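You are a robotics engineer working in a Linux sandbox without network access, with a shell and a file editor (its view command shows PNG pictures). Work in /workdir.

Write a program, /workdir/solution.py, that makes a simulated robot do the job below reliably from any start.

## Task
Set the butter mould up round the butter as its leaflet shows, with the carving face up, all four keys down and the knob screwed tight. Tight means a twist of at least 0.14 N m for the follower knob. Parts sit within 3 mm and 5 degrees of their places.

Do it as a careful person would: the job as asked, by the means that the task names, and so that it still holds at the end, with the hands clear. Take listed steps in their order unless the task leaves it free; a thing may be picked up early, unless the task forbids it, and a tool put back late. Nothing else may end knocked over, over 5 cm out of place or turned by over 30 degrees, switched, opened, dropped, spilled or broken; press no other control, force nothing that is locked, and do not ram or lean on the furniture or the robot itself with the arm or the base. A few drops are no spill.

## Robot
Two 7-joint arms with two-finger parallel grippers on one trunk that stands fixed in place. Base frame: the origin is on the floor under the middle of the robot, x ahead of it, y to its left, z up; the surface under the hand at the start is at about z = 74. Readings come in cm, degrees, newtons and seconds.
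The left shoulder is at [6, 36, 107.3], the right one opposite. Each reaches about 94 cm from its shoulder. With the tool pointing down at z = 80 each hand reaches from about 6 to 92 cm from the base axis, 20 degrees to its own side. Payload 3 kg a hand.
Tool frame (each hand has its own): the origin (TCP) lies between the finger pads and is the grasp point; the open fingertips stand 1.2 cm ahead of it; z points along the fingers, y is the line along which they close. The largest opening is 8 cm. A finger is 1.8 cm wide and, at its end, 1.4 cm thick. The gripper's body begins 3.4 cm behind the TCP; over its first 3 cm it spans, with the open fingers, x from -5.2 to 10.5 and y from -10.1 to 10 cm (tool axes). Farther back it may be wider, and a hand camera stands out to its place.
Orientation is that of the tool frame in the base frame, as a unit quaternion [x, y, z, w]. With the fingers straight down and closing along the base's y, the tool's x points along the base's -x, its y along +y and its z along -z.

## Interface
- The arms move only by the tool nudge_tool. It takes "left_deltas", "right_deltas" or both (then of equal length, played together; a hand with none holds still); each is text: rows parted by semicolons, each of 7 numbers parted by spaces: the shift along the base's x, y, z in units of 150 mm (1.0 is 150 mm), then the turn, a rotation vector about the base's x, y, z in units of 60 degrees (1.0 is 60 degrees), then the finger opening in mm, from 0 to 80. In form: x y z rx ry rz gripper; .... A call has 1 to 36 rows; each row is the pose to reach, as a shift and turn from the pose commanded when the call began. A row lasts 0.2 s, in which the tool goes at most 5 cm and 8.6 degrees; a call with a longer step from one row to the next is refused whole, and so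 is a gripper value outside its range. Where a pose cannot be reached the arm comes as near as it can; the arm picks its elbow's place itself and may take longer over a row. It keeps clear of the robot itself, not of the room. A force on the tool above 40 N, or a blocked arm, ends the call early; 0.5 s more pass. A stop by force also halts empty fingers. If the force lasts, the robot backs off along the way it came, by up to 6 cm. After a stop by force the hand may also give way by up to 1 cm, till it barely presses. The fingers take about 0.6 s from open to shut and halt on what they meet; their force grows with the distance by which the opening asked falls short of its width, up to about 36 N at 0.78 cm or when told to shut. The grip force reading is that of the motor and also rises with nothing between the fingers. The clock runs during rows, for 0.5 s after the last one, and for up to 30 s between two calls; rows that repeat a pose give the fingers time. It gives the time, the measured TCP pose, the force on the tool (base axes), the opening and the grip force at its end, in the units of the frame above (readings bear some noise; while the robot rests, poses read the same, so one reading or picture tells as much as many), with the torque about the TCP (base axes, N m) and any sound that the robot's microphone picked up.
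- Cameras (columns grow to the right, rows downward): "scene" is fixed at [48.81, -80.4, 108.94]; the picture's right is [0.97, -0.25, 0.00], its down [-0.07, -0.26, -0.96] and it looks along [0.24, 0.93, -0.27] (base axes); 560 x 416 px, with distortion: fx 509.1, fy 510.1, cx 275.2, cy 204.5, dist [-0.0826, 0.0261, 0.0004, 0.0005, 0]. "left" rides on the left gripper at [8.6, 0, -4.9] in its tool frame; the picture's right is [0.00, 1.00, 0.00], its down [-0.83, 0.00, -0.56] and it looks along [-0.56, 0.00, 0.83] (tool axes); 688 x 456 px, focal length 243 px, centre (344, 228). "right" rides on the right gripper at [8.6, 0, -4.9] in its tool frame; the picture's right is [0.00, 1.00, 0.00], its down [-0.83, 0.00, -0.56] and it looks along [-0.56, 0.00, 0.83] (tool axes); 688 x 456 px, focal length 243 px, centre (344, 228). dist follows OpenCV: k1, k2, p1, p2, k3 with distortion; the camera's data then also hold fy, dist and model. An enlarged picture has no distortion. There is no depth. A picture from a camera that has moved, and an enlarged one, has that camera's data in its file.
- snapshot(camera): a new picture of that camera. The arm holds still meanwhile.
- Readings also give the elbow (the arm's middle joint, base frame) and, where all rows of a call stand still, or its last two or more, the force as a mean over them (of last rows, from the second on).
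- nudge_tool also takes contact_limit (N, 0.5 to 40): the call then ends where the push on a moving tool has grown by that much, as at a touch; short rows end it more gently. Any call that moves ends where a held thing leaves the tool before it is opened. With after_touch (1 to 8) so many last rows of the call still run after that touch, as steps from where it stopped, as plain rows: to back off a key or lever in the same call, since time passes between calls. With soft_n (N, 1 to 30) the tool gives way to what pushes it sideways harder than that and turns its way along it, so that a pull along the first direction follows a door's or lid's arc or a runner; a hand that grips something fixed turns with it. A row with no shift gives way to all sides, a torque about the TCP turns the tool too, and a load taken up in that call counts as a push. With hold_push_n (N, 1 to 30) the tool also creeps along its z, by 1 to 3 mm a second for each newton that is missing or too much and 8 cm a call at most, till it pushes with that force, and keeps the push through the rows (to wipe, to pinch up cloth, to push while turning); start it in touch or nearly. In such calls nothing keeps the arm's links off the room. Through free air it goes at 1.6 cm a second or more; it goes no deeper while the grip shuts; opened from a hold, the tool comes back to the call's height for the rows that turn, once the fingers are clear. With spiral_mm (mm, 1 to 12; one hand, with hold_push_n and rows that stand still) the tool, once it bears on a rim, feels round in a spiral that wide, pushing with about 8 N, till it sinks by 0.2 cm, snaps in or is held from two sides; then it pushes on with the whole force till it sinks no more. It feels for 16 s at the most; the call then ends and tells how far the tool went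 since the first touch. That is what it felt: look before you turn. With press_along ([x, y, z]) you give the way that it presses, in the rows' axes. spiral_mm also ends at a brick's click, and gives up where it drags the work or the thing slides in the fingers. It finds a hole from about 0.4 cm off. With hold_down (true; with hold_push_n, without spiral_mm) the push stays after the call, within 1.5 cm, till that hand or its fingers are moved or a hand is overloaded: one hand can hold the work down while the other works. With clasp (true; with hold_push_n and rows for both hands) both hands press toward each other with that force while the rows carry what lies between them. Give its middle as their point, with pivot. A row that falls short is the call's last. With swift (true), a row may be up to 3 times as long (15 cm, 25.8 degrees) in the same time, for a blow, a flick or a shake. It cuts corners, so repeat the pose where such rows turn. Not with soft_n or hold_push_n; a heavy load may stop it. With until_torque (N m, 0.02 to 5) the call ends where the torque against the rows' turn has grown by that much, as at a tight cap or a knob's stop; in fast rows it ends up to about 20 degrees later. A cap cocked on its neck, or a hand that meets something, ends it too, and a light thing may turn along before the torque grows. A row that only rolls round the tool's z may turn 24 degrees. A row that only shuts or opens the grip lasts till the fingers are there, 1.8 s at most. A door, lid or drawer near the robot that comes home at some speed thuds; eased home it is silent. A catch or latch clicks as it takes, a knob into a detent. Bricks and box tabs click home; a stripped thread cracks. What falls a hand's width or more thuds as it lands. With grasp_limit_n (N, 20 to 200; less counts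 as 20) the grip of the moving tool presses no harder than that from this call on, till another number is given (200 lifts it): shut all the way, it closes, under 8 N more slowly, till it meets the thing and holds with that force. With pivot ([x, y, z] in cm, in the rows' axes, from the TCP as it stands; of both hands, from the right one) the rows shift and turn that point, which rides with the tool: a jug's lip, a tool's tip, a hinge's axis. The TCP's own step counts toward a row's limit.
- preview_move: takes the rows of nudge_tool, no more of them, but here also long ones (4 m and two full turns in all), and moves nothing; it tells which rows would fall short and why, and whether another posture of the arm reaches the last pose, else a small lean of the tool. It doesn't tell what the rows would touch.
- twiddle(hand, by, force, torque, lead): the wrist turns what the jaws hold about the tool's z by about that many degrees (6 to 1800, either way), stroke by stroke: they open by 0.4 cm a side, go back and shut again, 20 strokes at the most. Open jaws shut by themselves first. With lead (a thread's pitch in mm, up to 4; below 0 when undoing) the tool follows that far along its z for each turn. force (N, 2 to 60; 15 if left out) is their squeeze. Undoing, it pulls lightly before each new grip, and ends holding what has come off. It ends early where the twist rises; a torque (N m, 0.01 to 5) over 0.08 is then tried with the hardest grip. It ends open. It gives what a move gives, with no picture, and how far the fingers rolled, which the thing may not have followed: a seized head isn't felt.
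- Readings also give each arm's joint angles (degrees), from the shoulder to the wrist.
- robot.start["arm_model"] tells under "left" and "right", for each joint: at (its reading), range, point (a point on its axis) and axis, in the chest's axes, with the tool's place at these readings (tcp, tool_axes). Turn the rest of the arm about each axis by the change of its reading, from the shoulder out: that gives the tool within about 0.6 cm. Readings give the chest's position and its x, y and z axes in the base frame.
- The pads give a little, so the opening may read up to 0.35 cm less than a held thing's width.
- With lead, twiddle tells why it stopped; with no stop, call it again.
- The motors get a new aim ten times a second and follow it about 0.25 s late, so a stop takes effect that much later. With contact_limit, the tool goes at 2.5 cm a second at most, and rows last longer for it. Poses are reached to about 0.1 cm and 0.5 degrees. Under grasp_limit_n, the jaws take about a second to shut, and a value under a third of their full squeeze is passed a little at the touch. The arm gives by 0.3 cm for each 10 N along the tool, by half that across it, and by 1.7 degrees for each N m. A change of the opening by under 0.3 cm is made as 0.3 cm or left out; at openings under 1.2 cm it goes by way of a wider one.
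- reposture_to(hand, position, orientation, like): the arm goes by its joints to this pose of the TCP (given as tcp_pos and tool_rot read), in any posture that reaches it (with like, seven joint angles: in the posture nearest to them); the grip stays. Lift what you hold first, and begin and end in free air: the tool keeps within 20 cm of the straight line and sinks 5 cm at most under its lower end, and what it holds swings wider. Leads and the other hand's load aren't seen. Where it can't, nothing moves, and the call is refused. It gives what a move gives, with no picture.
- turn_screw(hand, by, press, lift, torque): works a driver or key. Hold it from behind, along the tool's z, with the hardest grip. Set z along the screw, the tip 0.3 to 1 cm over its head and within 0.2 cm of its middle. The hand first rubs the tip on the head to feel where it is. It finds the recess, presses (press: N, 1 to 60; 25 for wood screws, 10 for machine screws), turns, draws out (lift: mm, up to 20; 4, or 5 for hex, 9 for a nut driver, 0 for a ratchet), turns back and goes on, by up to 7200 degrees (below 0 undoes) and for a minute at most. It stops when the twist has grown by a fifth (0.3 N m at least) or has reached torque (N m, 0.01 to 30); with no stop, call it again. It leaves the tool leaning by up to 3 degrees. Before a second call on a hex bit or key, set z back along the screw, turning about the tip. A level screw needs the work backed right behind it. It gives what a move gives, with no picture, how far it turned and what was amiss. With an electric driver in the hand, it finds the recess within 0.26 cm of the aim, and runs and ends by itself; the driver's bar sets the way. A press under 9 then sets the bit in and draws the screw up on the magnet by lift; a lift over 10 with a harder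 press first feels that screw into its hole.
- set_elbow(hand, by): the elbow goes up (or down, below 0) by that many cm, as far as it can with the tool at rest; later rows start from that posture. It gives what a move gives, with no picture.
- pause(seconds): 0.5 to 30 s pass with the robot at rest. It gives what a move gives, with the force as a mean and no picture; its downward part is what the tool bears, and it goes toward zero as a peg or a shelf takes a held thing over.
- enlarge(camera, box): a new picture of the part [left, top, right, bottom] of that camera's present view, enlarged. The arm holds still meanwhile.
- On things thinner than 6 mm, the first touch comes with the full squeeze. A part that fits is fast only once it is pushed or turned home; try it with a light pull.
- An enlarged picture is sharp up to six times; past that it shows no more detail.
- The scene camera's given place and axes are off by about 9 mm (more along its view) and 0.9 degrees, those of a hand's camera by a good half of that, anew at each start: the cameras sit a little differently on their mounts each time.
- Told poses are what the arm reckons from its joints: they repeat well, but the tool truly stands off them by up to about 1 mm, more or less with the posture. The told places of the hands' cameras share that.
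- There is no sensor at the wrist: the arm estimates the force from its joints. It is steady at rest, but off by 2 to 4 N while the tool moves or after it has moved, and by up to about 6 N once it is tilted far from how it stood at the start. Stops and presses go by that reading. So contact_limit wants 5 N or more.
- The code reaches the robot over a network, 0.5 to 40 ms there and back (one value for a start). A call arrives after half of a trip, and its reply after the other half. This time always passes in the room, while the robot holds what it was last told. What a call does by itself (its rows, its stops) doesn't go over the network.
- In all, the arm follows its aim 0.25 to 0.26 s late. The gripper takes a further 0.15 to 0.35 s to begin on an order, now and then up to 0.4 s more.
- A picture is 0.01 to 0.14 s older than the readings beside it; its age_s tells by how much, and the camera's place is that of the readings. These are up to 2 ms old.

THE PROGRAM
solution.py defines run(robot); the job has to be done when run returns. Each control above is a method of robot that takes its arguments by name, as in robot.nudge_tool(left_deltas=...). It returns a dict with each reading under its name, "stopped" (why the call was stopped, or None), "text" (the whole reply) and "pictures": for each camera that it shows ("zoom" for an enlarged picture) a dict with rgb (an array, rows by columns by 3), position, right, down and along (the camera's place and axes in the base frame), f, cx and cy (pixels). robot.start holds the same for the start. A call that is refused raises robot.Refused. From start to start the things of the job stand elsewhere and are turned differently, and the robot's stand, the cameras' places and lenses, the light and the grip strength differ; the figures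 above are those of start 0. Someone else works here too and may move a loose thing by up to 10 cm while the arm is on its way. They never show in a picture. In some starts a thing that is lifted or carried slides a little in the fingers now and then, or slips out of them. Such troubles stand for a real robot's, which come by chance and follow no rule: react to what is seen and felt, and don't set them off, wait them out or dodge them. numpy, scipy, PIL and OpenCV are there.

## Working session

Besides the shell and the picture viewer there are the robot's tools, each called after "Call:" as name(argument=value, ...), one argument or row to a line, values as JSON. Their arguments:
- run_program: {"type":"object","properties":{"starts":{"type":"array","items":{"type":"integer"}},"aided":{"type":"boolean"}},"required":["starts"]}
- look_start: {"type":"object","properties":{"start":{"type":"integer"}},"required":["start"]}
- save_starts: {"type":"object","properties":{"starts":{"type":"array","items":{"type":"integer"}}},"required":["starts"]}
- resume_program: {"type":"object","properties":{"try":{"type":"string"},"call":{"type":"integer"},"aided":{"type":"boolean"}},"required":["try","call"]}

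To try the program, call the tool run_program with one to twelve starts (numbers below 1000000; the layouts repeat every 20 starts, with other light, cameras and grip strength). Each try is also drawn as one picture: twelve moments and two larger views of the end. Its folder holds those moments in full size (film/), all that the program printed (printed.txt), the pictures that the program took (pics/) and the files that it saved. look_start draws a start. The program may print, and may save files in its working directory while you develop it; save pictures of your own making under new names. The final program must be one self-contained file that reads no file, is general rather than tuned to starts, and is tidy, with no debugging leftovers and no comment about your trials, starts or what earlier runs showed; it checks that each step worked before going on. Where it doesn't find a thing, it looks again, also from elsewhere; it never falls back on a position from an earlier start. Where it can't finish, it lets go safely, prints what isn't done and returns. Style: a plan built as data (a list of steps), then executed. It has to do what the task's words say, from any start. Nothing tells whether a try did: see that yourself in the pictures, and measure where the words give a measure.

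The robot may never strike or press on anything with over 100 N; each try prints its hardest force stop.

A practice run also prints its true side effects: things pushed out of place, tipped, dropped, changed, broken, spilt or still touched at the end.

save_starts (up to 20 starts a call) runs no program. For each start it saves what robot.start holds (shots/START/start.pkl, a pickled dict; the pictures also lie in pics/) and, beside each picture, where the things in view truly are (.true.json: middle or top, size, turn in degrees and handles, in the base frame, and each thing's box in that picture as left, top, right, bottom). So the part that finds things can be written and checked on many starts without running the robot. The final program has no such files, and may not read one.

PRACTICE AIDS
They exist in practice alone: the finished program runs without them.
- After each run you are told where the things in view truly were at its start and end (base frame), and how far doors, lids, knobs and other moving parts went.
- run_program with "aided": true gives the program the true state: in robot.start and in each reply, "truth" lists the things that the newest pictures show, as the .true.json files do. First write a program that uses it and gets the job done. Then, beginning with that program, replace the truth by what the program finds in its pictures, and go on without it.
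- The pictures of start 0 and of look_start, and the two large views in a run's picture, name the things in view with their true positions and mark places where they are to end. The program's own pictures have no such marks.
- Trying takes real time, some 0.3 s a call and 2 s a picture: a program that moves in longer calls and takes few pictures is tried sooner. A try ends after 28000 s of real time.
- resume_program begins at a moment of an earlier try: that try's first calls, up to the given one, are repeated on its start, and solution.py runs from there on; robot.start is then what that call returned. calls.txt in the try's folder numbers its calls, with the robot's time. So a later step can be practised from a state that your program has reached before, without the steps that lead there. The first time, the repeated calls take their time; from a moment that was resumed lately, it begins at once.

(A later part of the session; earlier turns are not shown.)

```bash
cd /workdir && cat src/e_grasp.py src/f_bench.py
```

```text
# ---------------------------------------------------------------- choosing grasps

ROUND = circle(1, 0, 12)[:6]

# Where a part can be pinched: the TCP's deepest place, the closing axis, the width and a cost.
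# It is fitted with one of the first sort; those of the second only serve to pick it up when it lies otherwise.
PINCHES = {
    "end": ([((0, 0, 6.5), X, 1.8, 0)],
            [((0, 0, 2.4), Y, 6.0, 0), ((0, 0, 3.7), Z, 7.4, 2), ((0, 0, 1.8), X, 1.8, 1)]),
    "side": ([((x, 0, 5.55), Y, 1.4, abs(x)) for x in (0, -2, 2)],
             [((x, 0, 3.2), Z, 6.4, abs(x) / 4) for x in (0, -4.5, 4.5)] + [((x, 0, 1.0), Y, 1.4, 1) for x in (-3, 3)]),
    "key": ([((0, 0, 4.45), X, 2.2, 0), ((0, 0, 4.45), Y, 0.8, 2)],
            [((0, 0, 1.6), X, 0.8, 0), ((0, 0, 1.6), Y, 0.8, 0)]),
    "plate": ([((x, 0, 1.68), Y, 5.8, abs(x) / 2) for x in np.arange(-4.0, 4.1)],
              [((x, 0, 0.55), Y, 5.8, abs(x) / 4) for x in (0, -3, 3, -5.7, 5.7)] + [((x, 0, 0.6), Z, 1.2, 0) for x in (-3, 3)]),
    "butter": ([((x, 0, 2.3), Y, 5.4, 2 * abs(x)) for x in (0, -1, 1)],
               [((0, 0, 2.1), Z, 4.2, 0)] + [((x, 0, z), Y, 5.4, 2 * abs(x)) for x in (0, -1, 1, -2, 2) for z in (1.6, 2.6)]),
    "follower": ([((x, 0, 2.5), Y, 2.2, abs(x)) for x in (0, -2, 2)],
                 [((x, 0, 0.6), Y, 5.8, 0) for x in (0, -3, 3)]),
    "knob": ([((0, 0, 3.3), across, 3.6, 0) for across in ROUND],
             [((0, 0, 0.6), across, 2.4, 0) for across in ROUND]),
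}
HALF_TURN = [flat(0, 0, 0, yaw) for yaw in (0, 180)]
SYMMETRIES = {kind: HALF_TURN for kind in PINCHES}
SYMMETRIES["knob"] = [flat(0, 0, 0, yaw) for yaw in range(0, 360, 30)]
APPROACH = 4.5


class Grasp:
    """The tool's pose in a part's frame.

    Where the arm cannot come in square, the pads are slanted by a roll till the part comes free and turns square to them.
    """

    def __init__(self, T, width, cost, roll=0.0):
        self.T, self.width, self.cost, self.roll = T, width, cost, roll
        self.aside, self.span, self.opening = 0.0, width, None

    def tool(self, part_pose):
        return part_pose @ self.T @ pose(R=rot(X, self.roll)) @ pose(self.aside * Y)

    def centre_on(self, part):
        """Centres the pads on what lies between them; returns whether both get enough of a bearing."""
        depths, across = np.meshgrid(np.arange(1.2, -1.0, -0.15), np.arange(-4.0, 4.01, 0.05), indexing="ij")
        inside = part.shape.distance(apply(self.tool(np.eye(4)), np.stack([0 * across, across, depths], -1))) < 0
        sides = [np.where(inside, s * across, -9).max(1) for s in (1, -1)]
        if self.roll:
            self.aside, self.span = (sides[0].max() - sides[1].max()) / 2, sides[0].max() + sides[1].max()
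        bearing = min(0.15 * np.sum(side > max(side.max() - 0.6, self.width / 2 - 0.9)) for side in sides)
        return bearing > (1.1 if part.kind == "butter" else 0.5)


def grasps(kind, for_fitting):
    pitches = range(-180, 180, 15) if not for_fitting else (0,) if kind == "knob" else range(-30, 31, 10)
    backs = (0, 0.12) if kind == "plate" and for_fitting else (0, 0.5, 0.95)
    for point, across, width, cost in PINCHES[kind][0 if for_fitting else 1]:
        along = Y if across is Z else -Z
        for closing, pitch, back in itertools.product((across, -across), pitches, backs):
            R = np.c_[np.cross(closing, along), closing, along] @ rot(Y, pitch)
            yield Grasp(backed(pose(point, R), back), width, cost + 2 * back + for_fitting * abs(pitch) / 8)


def top_edge_grasps():
    for pitch, closing in itertools.product((0, -10, 10, -20, 20), (Y, -Y)):
        yield Grasp(pose((0, 0, 6.7 + abs(pitch) / 120), np.c_[np.cross(closing, -Z), closing, -Z] @ rot(Y, pitch)), 1.4, 0)


def room_for(tool, gap, obstacles):
    """The gap between the gripper and the obstacles or the table; its body needs more than its fingers."""
    hand = gripper(tool, gap)
    return min(min(lowest(some) - TABLE, clearance(some, obstacles, 1.0)) - more for some, more in ((hand[:2], 0), (hand[2:], 0.3)))


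def opening_for(grasp, part_pose, part, obstacles):
    """The widest of a few openings with which the hand can come in, or None."""
    tool = grasp.tool(part_pose)
    if clearance(gripper(grasp.T, grasp.width + 0.3), [(part.shape, np.eye(4))], 1.0) < 0.1:
        return None
    for spare in (2.6, 1.6, 0.8):
        opening = min(8.0, grasp.span + spare)
        if all(room_for(backed(tool, by), opening, obstacles + [(part.shape, part_pose)]) > 0.15 for by in (0, 1.5, APPROACH)):
            return opening
    return None


class Target:
    """A part's place on its base, and the stations (shifts from that place) through which it goes home."""

    def __init__(self, base, place, stations):
        self.base, self.place, self.stations = base, place, stations

    def pose(self, shift=(0, 0, 0)):
        return self.base.T @ shifted(self.place, shift)

    @property
    def midway(self):
        """The station half along the last stretch."""
        return (self.stations[-2] + self.stations[-1]) / 2

    def way_out(self, part):
        """The shift that draws a part back along the last stretch of its way home; none if it is not on that stretch."""
        here = apply(inv(self.base.T), part.p) - self.place[:3, 3]
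        outward = unit(self.stations[-2] - self.stations[-1])
        left = (self.stations[-2] - here) @ outward
        on_it = left > 0 and size(np.cross(here, outward)) < 0.6 and here @ outward > -0.6
        return self.base.T[:3, :3] @ outward * left * on_it

    def turned_for(self, hand, part, grasp, obstacles, room=0.1):
        """This target with the part turned so that the hand can fit it with that grasp, or None."""
        options, last = [], self.midway if part.kind == "side" else 0 * Z
        for symmetry in SYMMETRIES[part.kind]:
            target = Target(self.base, self.place @ symmetry, self.stations)
            tools = [target.pose(shift) @ grasp.T for shift in [last, 12 * Z] + self.stations[:-1]]
            if all(hand.reaches(tool) for tool in tools):
                camera_outside = size((apply(tools[0], LENS[:3, 3]) - self.base.p)[:2])
                options.append((abs(hand.posture(tools[0])[3] + 45) / 100 - camera_outside / 4, tools, target))
        for _, tools, target in sorted(options, key=lambda option: option[0]):
            if all(room_for(tool, grasp.width + 0.6, obstacles) > room for tool in tools):
                return target
        return None


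def picks(hands, part, obstacles, choices, wanted):
    """Yields each hand and grasp that can take the part where it lies and is wanted, the best first."""
    options, unwanted = [], set()
    for grasp, roll in itertools.product(choices, range(-28, 29, 4)):
        lean = np.degrees(np.arccos(np.clip(-(part.T[2, :3] @ grasp.T[:3, :3] @ (0, -np.sin(np.radians(roll)), np.cos(np.radians(roll)))), -1, 1)))
        if lean < 62:
            cost = grasp.cost + abs(roll) / 3 + lean / 20
            options += [(cost + size(part.p - hand.shoulder) / 5, hand, grasp, roll) for hand in hands]
    for _, hand, square, roll in sorted(options, key=lambda option: option[0]):
        grasp = Grasp(square.T, square.width, square.cost, roll)
        if (hand, square) not in unwanted and hand.reaches(grasp.tool(part.T), -0.7) and grasp.centre_on(part):
            tool = grasp.tool(part.T)
            if hand.reaches(tool) and hand.reaches(shifted(tool, 10 * Z)):
                grasp.opening = opening_for(grasp, part.T, part, obstacles)
            if grasp.opening and wanted(hand, grasp):
                yield hand, grasp
            elif grasp.opening:
                unwanted.add((hand, square))


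def hooks(hands, part, others):
    """Yields a hand, an opening and the tool's stations for sliding the part toward that hand, fingertips behind it."""
    hand, obstacles = min(hands, key=lambda hand: size(part.p - hand.shoulder)), bodies(others)
    inward = square_to(hand.shoulder - part.p, Z)
    way = max((square_to(s * axis, Z) for axis in part.T[:3, :3].T for s in (1, -1) if abs(axis[2]) < 0.6), key=inward.dot)
    yaw = np.degrees(np.arctan2(-way[1], -way[0]))
    points = apply(part.T, part.shape.corners) - part.centre
    ahead = points @ way
    front_foot = part.centre[2] + points[ahead > 0, 2].min()
    back_top = points[ahead < ahead.min() + 0.5, 2].max()
    opening = np.clip(0.45 * np.ptp(points @ np.cross(way, Z)) - 1.5, 0, 6)
    steps = [t for t in others if t.kind in FITTINGS and apply(t.T, t.shape.corners)[:, 2].max() < front_foot + 0.2]
    rise = max(0.0, min(front_foot, TABLE + 1.3) - lowest(bodies([part]))) * Z
    walls = bodies([t for t in others if t not in steps])
    room = min(0.3, clearance(bodies([part]), walls) - 0.05)
    for length in (9.0, 7.0, 5.0):
        if any(clearance([(part.shape, shifted(part.T, d * way))], walls) < room for d in np.arange(1.0, length + 1)):
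            continue
        for lean, depth in itertools.product(range(0, 33, 4), (1.0, 0.6, 0.2, -0.2, -0.5)):
            at_edge = tool_at(part.centre + ahead.min() * way + (back_top - depth) * Z, yaw, lean * np.cross(Z, way))
            behind = (shifted(at_edge, -d * way) for d in np.arange(0.6, 3.0, 0.15))
            tool = next((T for T in behind if clearance(fingers(T, opening), bodies([part])) > 0.3), at_edge)
            tools = [tool_at(tool[:3, 3] + d * way + rise * (d > 1), yaw, max(0.0, lean - 2.5 * d) * np.cross(Z, way))
                     for d in (0.0, 0.5, 3.5, length)]
            if (all(hand.reaches(T) and room_for(T, opening, obstacles) > 0.15 for T in tools + [backed(tool, APPROACH)])
                    and room_for(shifted(tool, 0.4 * way), opening, bodies([part])) > -0.2):
                yield hand, opening, tools


def spot_for(hand, part, hold, obstacles):
    """A pose on the bare table in front of the robot at which the hand can lay the part down, or None."""
    rests = [R @ S[:3, :3] for R, _ in KINDS[part.kind].rests for S in SYMMETRIES[part.kind]]
    rests = sorted(rests, key=lambda R: (R @ hold[:3, :3].T)[2, 2])[:3] + [DOWN @ hold[:3, :3]]
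    spots = [(x, y, TABLE) for x in range(44, 70, 4) for y in range(-40, 41, 4)]
    spots.sort(key=lambda spot: size(np.subtract(spot[:2], (50, 16 * hand.side))))
    for rest, spot in itertools.product(rests, spots):
        for yaw in range(0, 360, 45):
            T = resting(part.shape, rot(Z, yaw) @ rest, np.array(spot))
            tool = T @ inv(hold)
            if lowest(gripper(tool, hand.width + 1)) < TABLE + 0.1:
                break
            if (hand.reaches(tool, 3) and hand.reaches(shifted(tool, 12 * Z), 3) and clearance([(part.shape, T)], obstacles, 5) > 4
                    and clearance(gripper(tool, 8), obstacles) > 1):
                return T
    return None


def meeting_pose(giver, given, taker, taken):
    """A pose in mid-air at which both hands can hold the part, each coming from its own side; or None."""
    apart = unit((taken.T - given.T)[:3, 2]) * giver.side
    mean = (taken.T + given.T)[:3, 2]
    down = square_to(mean + 0.01 * given.T[:3, 0], apart)
    for lean in (20, 0, 40, 60, 90, 120, 150, 180, 210, 240, 270, 300, 330):
        for yaw in (0, -20, 20):
            R = rot(Z, yaw) @ rot(Y, -lean) @ DOWN @ np.array([np.cross(apart, down), apart, down])
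            T = pose(np.array([58, 0, TABLE + 27]) - R @ taken.T[:3, 3], R)
            tools = ((giver, T @ given.T), (taker, T @ taken.T), (taker, backed(T @ taken.T, 10)))
            if all(hand.reaches(tool) and tool[2, 2] < 0.1 for hand, tool in tools):
                return T
    return None


def hands_apart(one, other):
    """Whether two grippers keep clear of each other; their bodies need more room than their fingers."""
    return clearance(one[2:], other[2:], 1.0) > 0.8 and clearance(one, other, 0.4) > 0.3


def handover(giver, given, taker, part, target, obstacles):
    """The taker's grasp and the meeting pose for passing the part on so that it can be fitted, or None."""
    for taken in sorted(grasps(part.kind, True), key=lambda grasp: grasp.cost):
        taken.opening = min(8.0, taken.width + 1.8)
        moments = ((given.width, taken.opening, 0), (given.width, taken.opening, 3), (given.width, taken.width, 0),
                   (given.width + 1.0, taken.width, 0))
        if (taken.T[:3, 2] @ given.T[:3, 2] < 0.3 and taken.centre_on(part)
                and all(hands_apart(gripper(given.T, a), gripper(backed(taken.T, back), b)) for a, b, back in moments)):
            meeting = meeting_pose(giver, given, taker, taken)
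            if meeting is not None and target.turned_for(taker, part, taken, obstacles):
                return taken, meeting
    return None


# ---------------------------------------------------------------- keeping track of things

SURE = 0.68
WORK_AREA = np.array([66.0, 0.0, TABLE])


class Bench:
    """The two hands, and all that is known of the things on the table."""

    def __init__(self, robot):
        readings = dict(robot.start)
        self.hands = [Hand(robot, name, readings) for name in ("left", "right")]
        self.things = []

    def other(self, hand):
        return self.hands[hand is self.hands[0]]

    def all(self, kind):
        return [t for t in self.things if t.kind == kind]

    def besides(self, thing):
        return [t for t in self.things if t is not thing and t not in thing.riders]

    def carrier(self, part):
        return next((t for t in self.things if part in t.riders), None)

    def loosen(self, part):
        if self.carrier(part):
            self.carrier(part).riders.remove(part)

    # ------------------------------------------------ getting about

    def travel(self, hand, T):
        """Goes to T by way of a level above everything on the table, with the other hand out of the way."""
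        self.park(self.other(hand))
        self.cross(hand, T)

    def cross(self, hand, T):
        tops = [apply(t.T, t.shape.corners)[:, 2].max() for t in self.things if t.kind != "leaflet" and t is not hand.held]
        hang = max(P[2, 3] - lowest(hand.bodies(P)) for P in [hand.aim] + hand.way(hand.aim, T))
        level = max(tops + [TABLE + 10]) + 2.0 + hang
        start, end = [shifted(P, max(0.0, level - P[2, 3]) * Z) for P in (hand.aim, T)]
        hand.go(start, end, pace=3.0 if hand.held else 4.0)
        if end[2, 3] > T[2, 3] and hand.feel(T):
            raise Trouble(f"the {hand.name} hand met something on its way down")

    def park(self, hand):
        if not hand.is_parked:
            self.cross(hand, hand.parking)

    def view(self, hand, *things):
        points = np.vstack([t.centre + corners(*[t.shape.radius * 0.7 + 1.5] * 3) for t in things]) if things else None
        return hand.view(self.other(hand), points)

    def look_at(self, point, distance, turn=0, slant=22, hand=None):
        """Brings a camera to where it sees the point, turned that far from the line from its shoulder."""
        hand = hand or min(self.hands, key=lambda h: (h.held is not None, size(point - h.shoulder)))
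        out = (point - hand.shoulder) * [1, 1, 0]
        heading = np.degrees(np.arctan2(out[1], out[0])) - turn * hand.side
        changes = itertools.product(range(-16, 60, 2), (0, 6, 12, 18), (0, 30, -30, 60))
        tools = (viewpoint(point - short * unit(out), distance, heading - more * hand.side, slant - steeper)
                 for short, steeper, more in sorted(changes, key=lambda change: np.abs(change) @ [1, 0.5, 0.2]))
        tool = next((T for T in tools if hand.reaches(T, 2.0)), None)
        if tool is None:
            raise Trouble("no camera can be brought there")
        hand.open_if_empty()
        self.travel(hand, tool)
        return hand

    # ------------------------------------------------ finding

    def overviews(self, turn=0):
        views = []
        for hand in self.hands:
            hand.open_if_empty()
            self.cross(hand, viewpoint(WORK_AREA + 27 * hand.side * Y, 46, -turn * hand.side, 10 if turn == 0 else 22))
        for hand in self.hands:
            views.append(self.view(hand))
        return views

    def best_in(self, views, model, others, middle=None, reach=(32, 36), any_way_up=False):
        """The thing like the model that agrees best with all the views, and how sure it is."""
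        found = []
        for view in views[:4]:
            around = middle if middle is not None else np.r_[WORK_AREA[0] + 28 * (model.kind == "leaflet"), 0.6 * view.eye[1]]
            results = search(view, model, around, reach, others, any_way_up)[:2]
            if model.kind == "rack" and not model.riders:
                results = [(settle([view], rack, others), rack) for _, bare in results for rack in filled_racks(bare)]
            found += results
        found.sort(key=lambda result: -result[0])
        if len(views) > 1 and views[0].mount.known:
            found = [(settle(views, thing, others), thing) for _, thing in found[:5]]
        return max(found, key=lambda result: result[0], default=(0.0, None))

    def find(self, kinds, views=()):
        """Adds a thing of each kind to what is known, looking from other sides while one is missing; returns the last views."""
        for turn in (0, 40, -40, 0):
            views = views or self.overviews(turn)
            for kind in kinds:
                if not self.all(kind):
                    sureness, thing = self.best_in(views, Thing(kind, np.eye(4)), self.things)
                    if sureness > (0.55 if kind in FITTINGS else SURE):
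                        self.things += [thing] + thing.riders
                    elif kind == "rack":
                        break
            missing = [kind for kind in kinds if not self.all(kind) and kind not in ("board", "leaflet")]
            if not missing:
                return views
            views = ()
        raise Trouble("not found: " + ", ".join(missing))

    def survey(self):
        """Works out how the hands' cameras truly sit, and finds everything."""
        self.things = []
        overviews = self.find(["rack", "sole", "board"])
        views = [self.calibrate(hand, overview) for hand, overview in zip(self.hands, overviews)]
        views = [view for pair in zip(*views) for view in pair]
        self.things = [t for t in self.things if t.kind != "board" or settle(views, t, self.things) > 0.6]
        self.find(["board", "plate", "butter", "follower", "knob", "leaflet"], views)

    def calibrate(self, hand, overview):
        sole, views = self.all("sole")[0], [overview]
        for _ in range(3):
            for turn, slant in ((0, 25), (80, 30), (170, 12)):
                views.append(self.view(self.look_at(sole.centre, 27, turn, slant, hand)))
            priors = {t: on_table(t, 1.0) for t in self.things if t.kind in FITTINGS[:3]}
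            fit(views, priors, self.things, (1.2, 0.8) + COARSE, calibrate=True)
            if all(share_found(*fit([v], {t: Prior(t.T, 1e-3, 1e-3) for t in priors}, self.things, (0.1,)).values()) > 0.55
                   for v in views[-3:]):
                hand.mount.known = True
                return views
            hand.mount.error, hand.mount.known, views = np.zeros(6), False, []
            for thing in priors:
                self.relocate(thing)
        raise Trouble(f"the {hand.name} camera's pictures do not agree")

    def confirm(self, view, thing, earlier=()):
        """Refits a thing near where it was, along with earlier views of it; returns whether it is still there."""
        carrier = self.carrier(thing) or thing
        before = {t: t.T for t in [carrier] + carrier.riders}
        prior = on_table(carrier, 0.5) if carrier.kind in FITTINGS else Prior(carrier.T, 0.5, 4.0)
        support = fit([view], {carrier: prior}, self.things, (0.5, 0.3) + FINE[1:])
        there = share_found(*support.values()) > 0.55 and (thing is carrier or support[thing][0] > 0.45 * support[thing][1])
        if not there or earlier:
            there = there and (not earlier or size(step_between(before[carrier], carrier.T) / np.repeat([0.5, 5.0], 3)) < 1)
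            for t, T in before.items():
                t.T = T
        if there and earlier:
            fit([view] + list(earlier), {carrier: prior}, self.things)
        return there

    def examine(self, thing, turns=(0, 90)):
        """Looks closely at a thing from two sides; returns those views if it is there."""
        views = [self.view(self.look_at(thing.centre, 16 + thing.shape.radius, turn, 28), thing) for turn in turns]
        before = thing.T
        if refine(views, thing, self.things) > SURE:
            return views
        thing.move_to(before)
        return None

    def relocate(self, thing):
        """Looks for a thing that is not where it was: first near there, then all over the table."""
        carrier = self.carrier(thing)
        if carrier:
            self.relocate(carrier)
            if self.confirm(self.view(self.look_at(thing.centre, 24), thing), thing):
                return []
            self.loosen(thing)
        others, last = self.besides(thing), thing.centre
        for near, turn in ((True, 0), (True, 90), (False, 0), (True, 170), (False, 40)):
            if near:
                views = [self.view(self.look_at(last * [1, 1, 0] + TABLE * Z, 22 + thing.shape.radius, turn, 12))]
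                sureness, found = self.best_in(views, thing, others, last, (16, 16))
                if sureness < 0.8 and thing.kind not in FITTINGS:
                    askew = self.best_in(views, thing, others, last, (16, 16), any_way_up=True)
                    sureness, found = askew if askew[0] > sureness + 0.05 else (sureness, found)
            else:
                sureness, found = self.best_in(self.overviews(turn), thing, others)
            if sureness > 0.55:
                thing.move_to(turned_like(found.T, thing.T))
                views = self.examine(thing, (turn, turn + 90 if turn < 90 else turn - 90))
                if views:
                    return views
        raise Trouble(f"the {thing.kind} cannot be found")


def filled_racks(bare):
    """The rack with its parts in their slots, both ways round."""
    for S in HALF_TURN:
        rack = Thing("rack", bare.T @ S)
        for kind, slots in RACK_SLOTS.items():
            for slot in slots:
                rack.carry(Thing(kind, rack.T @ slot), slot)
        yield rack
```

View /workdir/runs/064_start106/film.png

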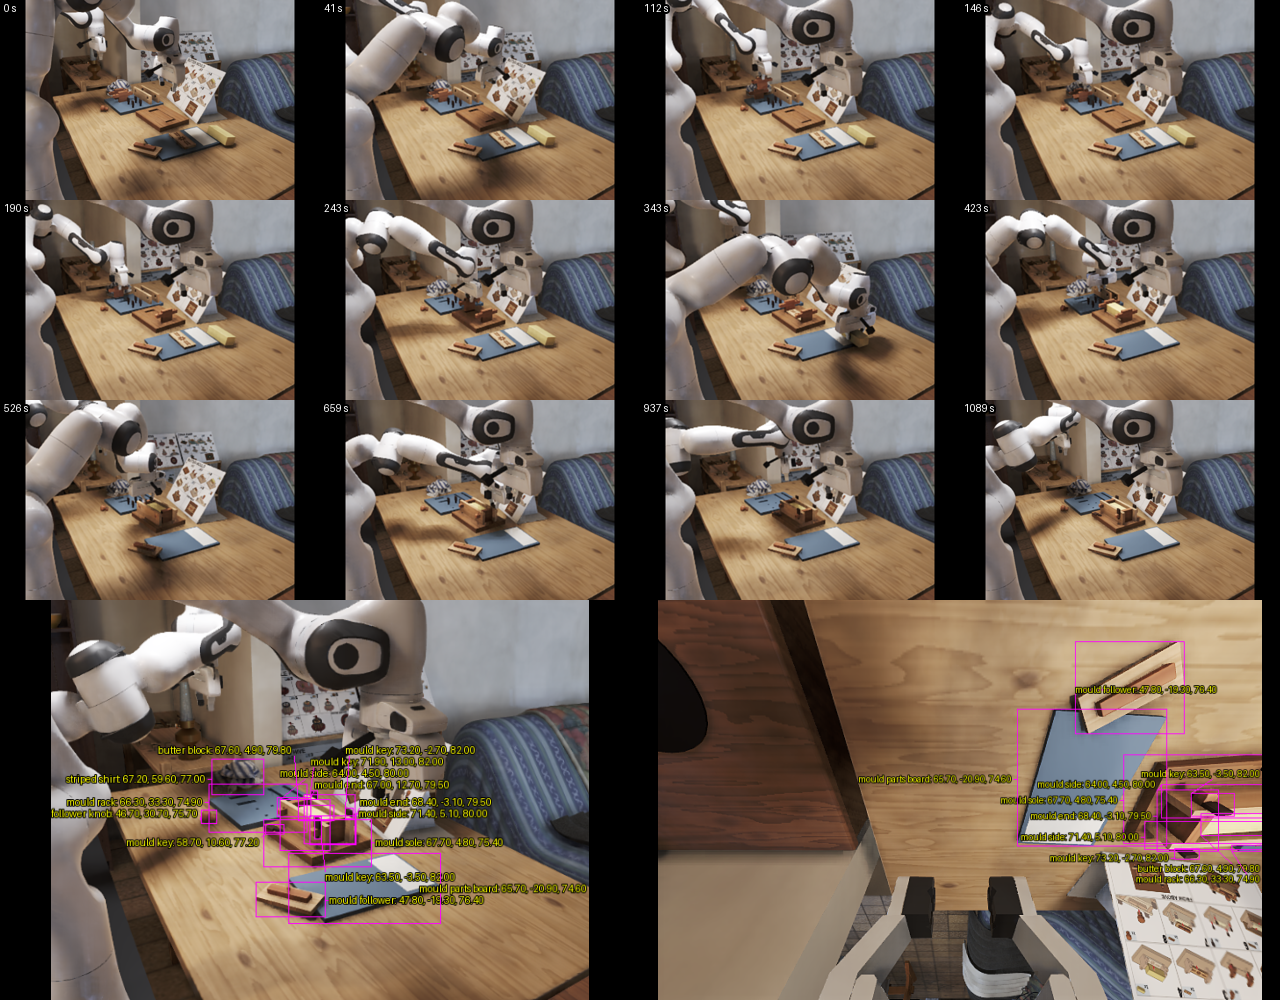

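```bash
cd /workdir && cat src/b_parts.py src/d_arm.py; cat dev/hooks.py | head -80
```

```text
# ---------------------------------------------------------------- the parts
# Each has its origin in the middle of its foot and its x along the mould's length.

def sole_shape():
    solids = [box(12, 9.2, (0, 1.8)), box(6.98, 3.01, (1.8, 2.5))]
    for s in (-1, 1):
        solids += [box(12, (3.01 * s, 9.2 * s), (1.8, 2.8)), box((8.82 * s, 12 * s), 3.01, (1.8, 2.8))]
    return Shape(solids, 0.6)


def end_shape():
    solids = [Solid(np.vstack([corners(0.9, 3.0, (0.2, 7.4)), corners(0.7, 2.8, (0, 0.2))]))]
    z = (4.4, 6.2)
    for s in (-1, 1):
        solids += [box(0.9, (3.0 * s, 4.47 * s), z), box((0.42 * s, 0.9 * s), (4.47, 5.31), z),
                   box((0.42 * s, 0.9 * s), (-4.47, -5.31), z),
                   Solid(np.vstack([corners(0.9, (5.31 * s, 6.2 * s), z), corners(0.6, (6.2 * s, 6.6 * s), (4.7, 5.9))]))]
    return Shape(solids, 0.35)


def side_shape():
    z = (3.3, 5.3)
    solids = [box(10.8, 0.7, (0, z[0])), box(10.8, 0.7, (z[1], 6.4)), box(6.9, 0.7, z)]
    solids += [box((8.9 * s, 10.8 * s), 0.7, z) for s in (-1, 1)]
    return Shape(solids, 0.5)


def key_shape():
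    shaft = Solid(np.vstack([corners(0.4, 0.4, (0.25, 2.8)), corners(0.2, 0.2, (0, 0.25))]))
    return Shape([shaft, rounded_box(1.1, 0.4, (2.8, 5.6), 0.12)], 0.25)


def plate_shape():
    def leaf(stalk, tip, width):
        a, b = np.r_[stalk, 1.15], np.r_[tip, 1.15]
        aside = width * unit(np.cross(Z, b - a))
        sides = ((0, 0), (0.3, 0.9), (0.62, 0.95), (1, 0), (0.62, -0.95), (0.3, -0.9))
        return np.array([a + (b - a) * u + aside * v for u, v in sides]), Z

    marks = [leaf(0.35 * d, 2.1 * d, 0.4) for d in circle(1, 0, 8)[:, :2]]
    marks += [leaf((s * x, 0), (s * (x + 1.05), t * 1.03), 0.31)
              for x in (2.45, 3.33, 4.2, 5.08) for s in (-1, 1) for t in (-1, 1)]
    return Shape([box(6.89, 2.9, (0, 1.11))], 0.5, marks)


def butter_shape(width=5.4):
    return Shape([rounded_box(6.5, width / 2, (0, 4.2), 0.4)], 0.5)


def follower_shape():
    stud = lathe((0.3, 2.4), (0.3, 3.2), (0.2, 3.3))
    ridge_foot = corners(5.0, 1.1, (1.06, 1.06))[[0, 2, 6, 4]]
    return Shape([box(6.85, 2.9, (0, 1.05)), rounded_box(5.0, 1.1, (0.8, 2.4), 0.15), stud], 0.5, [(ridge_foot, Z)])


def knob_shape():
    foot = lathe((1.1, 0), (1.2, 0.1), (1.2, 1.0), (1.02, 1.6))
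    head = lathe((1.02, 1.6), (1.72, 2.3), (1.8, 2.5), (1.78, 3.7), (1.6, 4.05), (1.25, 4.25), (0.5, 4.4))
    return Shape([foot, head], 0.3, [(circle(0.48, 0, 12), -Z)])


def leaflet_shape():
    return Shape([Solid(np.vstack([corners(21, (0, 0.3), (0, 0.05)), corners(21, (13.4, 13.7), (26.45, 26.5))]))], 1.0)


UPRIGHT = (np.eye(3), 180)
ANY_WAY_UP = [(rot(Y, pitch) @ rot(X, roll), 360) for pitch in range(-66, 67, 22) for roll in range(0, 181, 30)] + [(rot(Y, 90), 360)]


class Kind:
    """What a sort of thing is like: its shape, the hue that sets a patch of it off, and how it may rest.

    A rest is an orientation, and the range of headings (from that one on) over which it looks different.
    """

    def __init__(self, shape, hue, contrast, patch=None, rests=(UPRIGHT,)):
        self.shape, self.hue, self.contrast, self.rests = shape, hue, contrast, rests
        self.patch = shape.corners if patch is None else patch


KINDS = {
    "sole": Kind(sole_shape(), "red", 0.08),
    "rack": Kind(Shape([box(12.5, 14.5, (0, 1.8))], 0.8), "blue", 0.3),
    "board": Kind(Shape([box(9, 14.5, (0, 1.2))], 0.8), "blue", 0.3),
    "leaflet": Kind(leaflet_shape(), "white", 0.25, corners(21, (0, 2), (0, 4)), [(rot(Z, -130), 80)]),
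    "end": Kind(end_shape(), "red", 0.15, corners(0.9, 3, (0, 7.4)), [UPRIGHT, (rot(Y, 90), 360)]),
    "side": Kind(side_shape(), "red", 0.15, rests=[UPRIGHT, (rot(X, 90), 360)]),
    "key": Kind(key_shape(), "dark", 0.6, corners(1.1, 0.4, (2.8, 5.6)), [UPRIGHT, (rot(X, 90), 360)]),
    "plate": Kind(plate_shape(), "dark", 0.25, corners(6, 1, 1.15 + np.array([0, 0.01]))),
    "butter": Kind(butter_shape(), "yellow", 0.2),
    "follower": Kind(follower_shape(), "red", 0.12, corners(5, 1.1, (1.05, 2.4))),
    "knob": Kind(knob_shape(), "red", 0.15, rests=[(np.eye(3), 1), (rot(X, 85), 360), (rot(X, 180), 1)]),
}

FITTINGS = ("sole", "rack", "board", "leaflet")

# Where the parts stand in their rack, and where they belong on the sole.
RACK_SLOTS = {"end": [flat(x, -5.5, 0.8) for x in (-3, -9)],
              "side": [flat(0, y, 0.8) for y in (6.5, 12)],
              "key": [flat(x, y, 0.4) for y in (-5, 0) for x in (9.5, 3.5)]}
PLACES = {"end": [flat(x, 0, 1.8) for x in (-7.9, 7.9)],
          "plate": [flat(0, 0, 2.5)],
          "butter": [flat(0, 0, 3.7)],
          "side": [flat(0, y, 2.8) for y in (-3.72, 3.72)],
          "key": [flat(x, y, 5.2) for x in (-7.9, 7.9) for y in (-4.89, 4.89)],
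          "follower": [flat(0, 0, 7.9)],
          "knob": [flat(0, 0, 10.5)]}

# How far a part may shift and turn in its seat, along and about its own axes.
PLAY = {"end": ((0.03, 0.03, 0.01), (0.1, 1.5, 0.3)),
        "plate": ((0.07, 0.07, 0.01), (0.05, 0.05, 0.7)),
        "butter": ((0.12, 0.12, 0.02), (0.05, 0.05, 1.0)),
        "side": ((0.12, 0.06, 0.01), (1.0, 0.05, 0.3)),
        "key": ((0.1, 0.1, 0.02), (4.0, 4.0, 2.0)),
        "follower": ((0.1, 0.1, 0.04), (0.2, 0.2, 1.0)),
        "knob": ((0.12, 0.12, 0.05), (0.5, 0.5, 0.01))}


class Thing:
    def __init__(self, kind, T):
        self.kind, self.shape, self.T = kind, KINDS[kind].shape, T
        self.riders, self.seat = [], None

    def carry(self, part, seat):
        """Makes a rider of the part: one that sits in this thing, near the seat (a pose in this thing's frame)."""
        part.seat = seat
        if part not in self.riders:
            self.riders.append(part)

    def move_to(self, T):
        for rider in self.riders:
            rider.T = T @ inv(self.T) @ rider.T
        self.T = T

    def copy_at(self, T):
        copy = Thing(self.kind, self.T)
        for rider in self.riders:
            copy.carry(Thing(rider.kind, rider.T), rider.seat)
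        copy.move_to(T)
        return copy

    def shape_with_riders(self):
        return Shape([Solid(apply(inv(self.T) @ t.T, s.corners)) for t in [self] + self.riders for s in t.shape.solids], 0.8)

    @property
    def p(self):
        return self.T[:3, 3]

    @property
    def centre(self):
        return apply(self.T, self.shape.centre)


def bodies(things):
    return [(t.shape, t.T) for t in things]


# ---------------------------------------------------------------- the gripper, in its tool frame

FINGER = Shape([Solid(np.vstack([corners(0.9, (0, 1.5), (-0.7, 0.9)), corners(0.6, (0, 1.5), (0.9, 1.2))])),
                Solid(np.vstack([corners(0.9, (0.9, 1.5), (-0.8, -0.7)), corners(1.1, (1.6, 2.7), (-3.0, -2.5))])),
                box(1.1, (0.2, 2.7), (-3.5, -2.9))], 0.5)
PALM = Shape([box(2.4, 10.2, (-12, -3.4)), box((-5.2, -2.4), 1.8, (-8.8, -4.8)), lathe((5, -26), (5, -10.5))], 0.8)
CAMERA = Shape([Solid([(x, y, z) for y in (-1.5, 1.5) for x, z in ((9.6, -4.2), (11.5, -7.2), (7.2, -5.8), (3, -11))])], 0.8)


def fingers(tool, gap):
    return [(FINGER, tool @ pose((0, s * gap / 2, 0), rot(Z, 90 - 90 * s))) for s in (1, -1)]


def gripper(tool, gap):
    return fingers(tool, gap) + [(PALM, tool), (CAMERA, tool)]


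# ---------------------------------------------------------------- the arms

DOWN = np.diag([-1.0, 1.0, -1.0])
LENS = pose((8.6, 0, -4.9), rot(Y, -34.22) @ rot(Z, 90))
UPPER_ARM, FOREARM, FOREARM_DROOP, WRIST_BACK, WRIST_ASIDE = 32.66, 39.28, 12.1, 20.7, 8.8
LEAST_JAW_STEP, SOFT_GRIP_N, WEAK_JAWS_N = 0.31, 3.0, 24.5
ROW_UNITS = np.repeat([15.0, 60.0], 3)


class Trouble(Exception):
    """Something did not go as planned."""


def square_to(v, axis):
    return unit(v - (v @ axis) * axis)


def lean_and_yaw(T):
    """The tool's orientation as a yaw of the downward tool and then a lean (a rotation vector)."""
    lean = unit(np.cross(-Z, T[:3, 2])) * np.degrees(np.arccos(np.clip(-T[2, 2], -1, 1)))
    return lean, yaw_of(rot(lean, -1.0) @ T[:3, :3] @ DOWN)


def tool_at(p, yaw=0.0, lean=(0, 0, 0)):
    return pose(p, rot(lean, 1.0) @ rot(Z, yaw) @ DOWN)


def backed(T, by):
    return shifted(T, -by * T[:3, 2])


class Hand:
    def __init__(self, robot, name, readings):
        self.robot, self.name, self.readings = robot, name, readings
        self.side = 1 if name == "left" else -1
        chest = pose(readings["chest position"], np.transpose(readings["chest axes"]))
        self.shoulder = apply(chest, readings["arm_model"][name]["point"][0])
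        self.parking = tool_at((52, 44 * self.side, TABLE + 32))
        self.reading_error = np.zeros(6)
        self.aim, self.opening = self.tool, min(self.gap, 8.0)
        self.mount = Mount()
        self.held, self.hold, self.width = None, None, 0.0

    @property
    def tool(self):
        R = Rotation.from_quat(self.readings[self.name + "_tool_rot"]).as_matrix()
        return moved(pose(self.readings[self.name + "_tcp_pos"], R), self.reading_error)

    @property
    def gap(self):
        return self.readings[self.name + "_finger_gap"]

    @property
    def force(self):
        return np.array(self.readings[self.name + "_ft_force"])

    @property
    def grip_force(self):
        return self.readings[self.name + "_grip_force"]

    @property
    def has_lost_hold(self):
        return self.gap < max(self.width - 0.9, self.width / 2) or self.grip_force < 1.0

    @property
    def is_parked(self):
        return size(step_between(self.aim, self.parking)) < 2

    def bodies(self, T):
        return gripper(T, self.opening) + ([(self.held.shape, T @ self.hold)] if self.held else [])

    def posture(self, T):
        """With the elbow up: the wrist's distance from the shoulder, and the angles of the last three joints."""
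        z = T[:3, 2]
        flange = T[:3, 3] - WRIST_BACK * z - self.shoulder
        back = square_to(-flange, z)
        for _ in range(3):
            wrist = flange + WRIST_ASIDE * back
            stretch = size(wrist)
            dip = np.arccos(min(1.0, (FOREARM ** 2 + stretch ** 2 - UPPER_ARM ** 2) / (2 * FOREARM * stretch)))
            dip += np.radians(FOREARM_DROOP)
            forearm = np.cos(dip) * wrist / stretch - np.sin(dip) * square_to(Z, wrist / stretch)
            back = square_to(-forearm, z)
        twist = self.side * np.degrees(np.arctan2(back @ T[:3, 1], back @ T[:3, 0]))
        roll, bend = np.degrees(np.arccos(np.clip([square_to(z, forearm) @ square_to(-Z, forearm), forearm @ z], -1, 1)))
        return stretch, roll, bend, (twist + 225) % 360 - 225

    def reaches(self, T, spare=0.0):
        stretch, roll, bend, twist = self.posture(T)
        return 30 < stretch < 71.2 - spare and roll < min(70 + bend / 2, 3 * bend) and 15 < bend < 150 and -188 < twist < 98

    def take_in(self, reply):
        self.readings.update(reply)
        if self.held:
            self.held.move_to(self.tool @ self.hold)
        return reply

    def follow(self, poses, **options):
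        """Goes through the poses, one a row; returns why it was stopped, or None."""
        while poses:
            count = 1
            while count < min(len(poses), 36) and size(step_between(self.aim, poses[count])[3:]) < 170:
                count += 1
            rows = [np.r_[step_between(self.aim, T) / ROW_UNITS, 10 * self.opening] for T in poses[:count]]
            text = "; ".join(" ".join(f"{v:.5f}" for v in row) for row in rows)
            stopped = self.take_in(self.robot.nudge_tool(**{self.name + "_deltas": text}, **options))["stopped"]
            self.aim = self.tool if stopped else poses[count - 1]
            if stopped:
                return stopped
            poses = poses[count:]
        return None

    def route(self, stations, pace):
        return [T for A, B in zip((self.aim,) + stations, stations) for T in self.way(A, B, pace)]

    def way(self, A, B, pace=4.0):
        """Poses from A to B along a straight line, turning the way that the last joint allows."""
        (lean_a, yaw_a), (lean_b, yaw_b) = lean_and_yaw(A), lean_and_yaw(B)
        twist = self.side * (self.posture(B)[3] - self.posture(A)[3])
        turn = yaw_b - yaw_a + 360 * round((twist - yaw_b + yaw_a) / 360)
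        count = int(max(size(B[:3, 3] - A[:3, 3]) / pace, (abs(turn) + size(lean_b - lean_a)) / min(8.0, 5 * pace))) + 1
        return [tool_at(A[:3, 3] + u * (B[:3, 3] - A[:3, 3]), yaw_a + u * turn, lean_a + u * (lean_b - lean_a))
                for u in np.arange(1, count + 1) / count]

    def feel(self, *stations, limit=8.0, pace=0.5):
        """Goes slowly by way of the stations and stops at a touch; returns whether it was stopped."""
        return self.follow(self.route(stations, pace), contact_limit=limit) is not None

    def reach_in(self, *stations):
        """Feels its way to the last station, trying once more after a touch; returns whether it got there."""
        if self.feel(*stations):
            self.feel(stations[-1])
        return size((self.tool - stations[-1])[:3, 3]) < 0.3

    def go(self, *stations, pace=4.0):
        """Goes through free air by way of the stations."""
        for _ in range(3):
            stopped = self.follow(self.route(stations, pace))
            if stopped:
                raise Trouble(f"the {self.name} hand {stopped}")
            miss = step_between(self.tool, stations[-1])
            if size(miss[:3]) < 0.2 and size(miss[3:]) < 1.0:
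                return
            self.aim, stations = self.tool, stations[-1:]
        raise Trouble(f"the {self.name} hand did not get where it was sent")

    def unwind(self):
        """Goes to the parking place by the joints, in a posture like that of the start."""
        self.take_in(self.robot.reposture_to(hand=self.name, position=self.parking[:3, 3].tolist(),
                                             orientation=Rotation.from_matrix(self.parking[:3, :3]).as_quat().tolist(),
                                             like=self.robot.start[self.name + "_joint angles"]))
        self.aim = self.tool

    def grip(self, opening, **options):
        self.opening = float(np.clip(opening, 0, 8))
        self.follow([self.aim], **options)

    def open_if_empty(self):
        if not self.held:
            self.opening = 8.0

    def squeeze(self, opening):
        """Opens, and shuts to that opening by a last step that is the least the jaws make; returns grip forces read in turn."""
        at = self.aim
        self.grip(opening + 1.0, grasp_limit_n=20)
        for self.opening, T in ((opening + LEAST_JAW_STEP, backed(at, 0.2)), (opening, at)):
            self.follow([T])
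            time.sleep(0.8)
        forces = []
        while len(forces) < 4 and min(forces, default=np.inf) > SOFT_GRIP_N - 0.7:
            self.take_in(self.robot.pause(seconds=0.5))
            forces.append(self.grip_force)
        return forces

    def grip_gently(self, width, strength):
        """Shuts on something soft again and again, each time further, until it holds.

        Jaws that are stopped well short of the opening asked may answer with most of their force, so strong ones
        go on by a hair at a time once they touch. Weak ones hold only with a deep squeeze, and go there at once.
        """
        weak, least = strength < WEAK_JAWS_N, width - 0.52
        opening = width - 0.22 if weak else width + 0.06
        for _ in range(10 if weak else 120):
            forces = self.squeeze(opening)
            if len(forces) == 4 and np.mean(forces) > SOFT_GRIP_N and np.ptp(forces) < 2.5:
                return
            opening = (opening + least) / 2 if weak else max(least, opening - (0.003 if forces[-1] > 0.7 else 0.02))
        raise Trouble("the fingers get no hold")

    def window(self, points):
        """The part of the camera's picture that holds the points; None where that is nearly all of it."""
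        wide = self.robot.start["pictures"][self.name]
        q = apply(inv(self.tool @ LENS), points)
        pixels = q[:, :2] / np.maximum(q[:, 2:], 0.1) * wide["f"] + [wide["cx"], wide["cy"]]
        frame = np.array(np.shape(wide["rgb"])[1::-1])
        low, high = np.clip(pixels.min(0) - 20, 0, frame), np.clip(pixels.max(0) + 20, 0, frame)
        share = max(0.25, ((high - low) / frame).max())
        corner = np.clip((low + high - share * frame) / 2, 0, (1 - share) * frame)
        return [int(v) for v in np.r_[corner, corner + share * frame]] if share < 0.8 else None

    def view(self, other, points=None):
        """A picture of this hand's camera, enlarged round the points if any are given.

        From then on the tool's pose is reckoned as the camera's is, so that it agrees with what is seen.
        """
        window = points is not None and self.window(points)
        if window:
            picture = self.robot.enlarge(camera=self.name, box=window)["pictures"]["zoom"]
        else:
            picture = self.robot.snapshot(camera=self.name)["pictures"][self.name]
        view = View(picture, self.mount, fingers(self.tool, self.gap) + gripper(other.tool, other.gap))
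        self.aim = view.told @ inv(LENS)
        self.reading_error += step_between(self.tool, self.aim)
        self.take_in({})
        return view


def viewpoint(target, distance, heading, slant=22.0):
    """The tool pose whose camera sees the target clear of the fingers, its line of sight slanting toward the heading."""
    R = rot(Z, heading) @ rot(Y, -slant) @ rot(Z, 90) @ rot(X, 180)
    return pose(target - distance * R[:, 2], R @ rot(X, -12)) @ inv(LENS)

# ======== dev hooks
import pickle, time, functools, traceback, copy
np.set_printoptions(precision=2,suppress=True,linewidth=200)
KIND={'mould sole':'sole','mould end':'end','mould side':'side','mould key':'key','carved print plate':'plate','butter block':'butter','mould follower':'follower','follower knob':'knob','mould rack':'rack','mould parts board':'board','mould leaflet':'leaflet'}
_f=open('log.txt','w'); _p=open('log.pkl','wb'); G={'job':None,'n':0,'depth':0,'calls':0,'truth':None,'view':None}
def log(*a): print(' '*G['depth'],*a,file=_f,flush=True)
def fmt(a):
    if isinstance(a,Thing): return '%s@%s/%.0f/t%.0f'%(a.kind,a.centre,yaw_of(a.T),tilt_of(a.T))
    if isinstance(a,Hand): return a.name
    if isinstance(a,Grasp): return 'G(p%s z%s y%s w%.1f r%d o%s)'%(a.T[:3,3],a.T[:3,2],a.T[:3,1],a.width,a.roll,a.opening)
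    if isinstance(a,View): return 'v%d'%a.n
    if isinstance(a,(float,np.floating)): return '%.2f'%a
    if isinstance(a,np.ndarray): return str(a[:3,3] if a.shape==(4,4) else a)
    if isinstance(a,(list,tuple)): return '['+','.join(map(fmt,a[:3]))+']'
    if isinstance(a,(str,int,bool,np.bool_)) or a is None: return str(a)
    return '.'
def trace(cls,name,pre=False,post=None):
    f=getattr(cls,name)
    @functools.wraps(f)
    def g(self,*a,**k):
        if pre: log('>',name,*map(fmt,a),'call',G['calls'],'t',G['job'].hands[0].readings['t']); G['depth']+=1
        t0=time.process_time()
        try: r=f(self,*a,**k)
        except Trouble as e:
            if not getattr(e,'seen',0): log('!!',name,e); e.seen=1
            raise
        finally: G['depth']-=pre
        dt=time.process_time()-t0
        if post: log(name,post(self,a,r),'(%.0fs)'%dt if dt>3 else '')
        return r
    setattr(cls,name,g)
def vs_truth(t):
    c=[np.array(x['centre']) for x in (G['truth'] or []) if KIND.get(x['name'])==t.kind]
    return 'true%+s'%(min(c,key=lambda q:size(q-t.centre))-t.centre) if c else ''
_fit=fit
def fit(views,priors,others=(),*a,**k):
    before={t:t.T for t in priors}; r=_fit(views,priors,others,*a,**k); G['support']=r; G['step']={t:step_between(before[t],t.T) for t in priors}; return r
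def sup(): return ' '.join('%s %.0f/%.0f'%(t.kind[:3],*s) for t,s in G['support'].items() if s[1]>0)
def flush_view():
    if G['view']:
        d=G['view']; d['after']=[(t.kind,t.T) for t in G['job'].things]; pickle.dump(d,_p); _p.flush(); G['view']=None
_view=Hand.view
def view(self,other,points=None):
    flush_view(); aim=self.aim; v=_view(self,other,points); G['aimerr']=step_between(aim,self.aim); v.n=G['n']; G['n']+=1
    G['view']=dict(tag=v.n,hand=self.name,told=v.told,f=v.f,middle=v.middle,rgb=cv2.imencode('.png',v.rgb)[1],tool=self.tool,gap=self.gap,otool=other.tool,ogap=other.gap,mount=self.mount.error.copy(),before=[(t.kind,t.T) for t in G['job'].things],truth=G['truth'],held=self.held and G['job'].things.index(self.held))
    return v
Hand.view=view
_take=Hand.take_in
def take_in(self,reply):
    if not reply: return _take(self,reply)
    flush_view(); r=_take(self,reply); n=self.name
    extra=[l.replace('the force on the tool changed by as much as was asked','touch').split('; the commanded')[0][:200] for l in r['text'].split('\n') if not l.startswith(('left_','right_','t:','chest','left joints','right joints','stops so far','fingers rolled','strokes'))]
    extra=[e for e in extra if not e.startswith('stops')]
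    if extra or G.get('verbose'): log('   *',n,self.tool[:3,3],'F',r[n+'_ft_force'],'gap',self.gap,r[n+'_grip_force'],extra)
    return r
Hand.take_in=take_in
class Spy:
    def __init__(s,r): s.r=r; s.start=r.start; s.Refused=r.Refused
    def __getattr__(s,name):
        def call(**k):
            G['calls']+=1; G['last']=name; r=getattr(s.r,name)(**k)
            if r.get('truth'): G['truth']=r['truth']
            return r
        return call
_init=Job.__init__
def init(self,robot): G['job']=self; _init(self,robot)
Job.__init__=init
for n in("hang_on_tenons","slide_home","fit_part","survey","bring_sole_near","relocate","draw_nearer","pass_on","put_down","screw_down","recover","inspect","stand_clear"):
    if hasattr(Job,n): trace(Job,n,True)
trace(Job,'best_in',post=lambda s,a,r:'%s %.2f %s'%(a[1].kind,r[0],fmt(r[1])))
trace(Job,'calibrate',post=lambda s,a,r:'%s %s %s'%(a[0].name,a[0].mount.error,sup()))
trace(Job,'confirm',post=lambda s,a,r:'%s %s %s step%s %s %s'%(fmt(a[0]),r,fmt(a[1]),list(G['step'].values())[0],sup(),vs_truth(a[1])))
trace(Job,'measure_hold',post=lambda s,a,r:'%s tcp%s lean%s %s %s'%(fmt(a[1]),inv(a[0].hold)[:3,3],inv(a[0].hold)[:3,2],sup(),vs_truth(a[0].held)))
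_bring=Job.target
def target(s,k,n): G['target']=_bring(s,k,n); return G['target']
Job.target=target
def off(s,part):
    t=G['target']; return step_between(t.place,turned_like(inv(t.base.T)@part.T,t.place))
trace(Job,'measure',post=lambda s,a,r:'off%s F%s ae%s'%(off(s,a[0].held),a[0].force,G['aimerr'][:3]))
```

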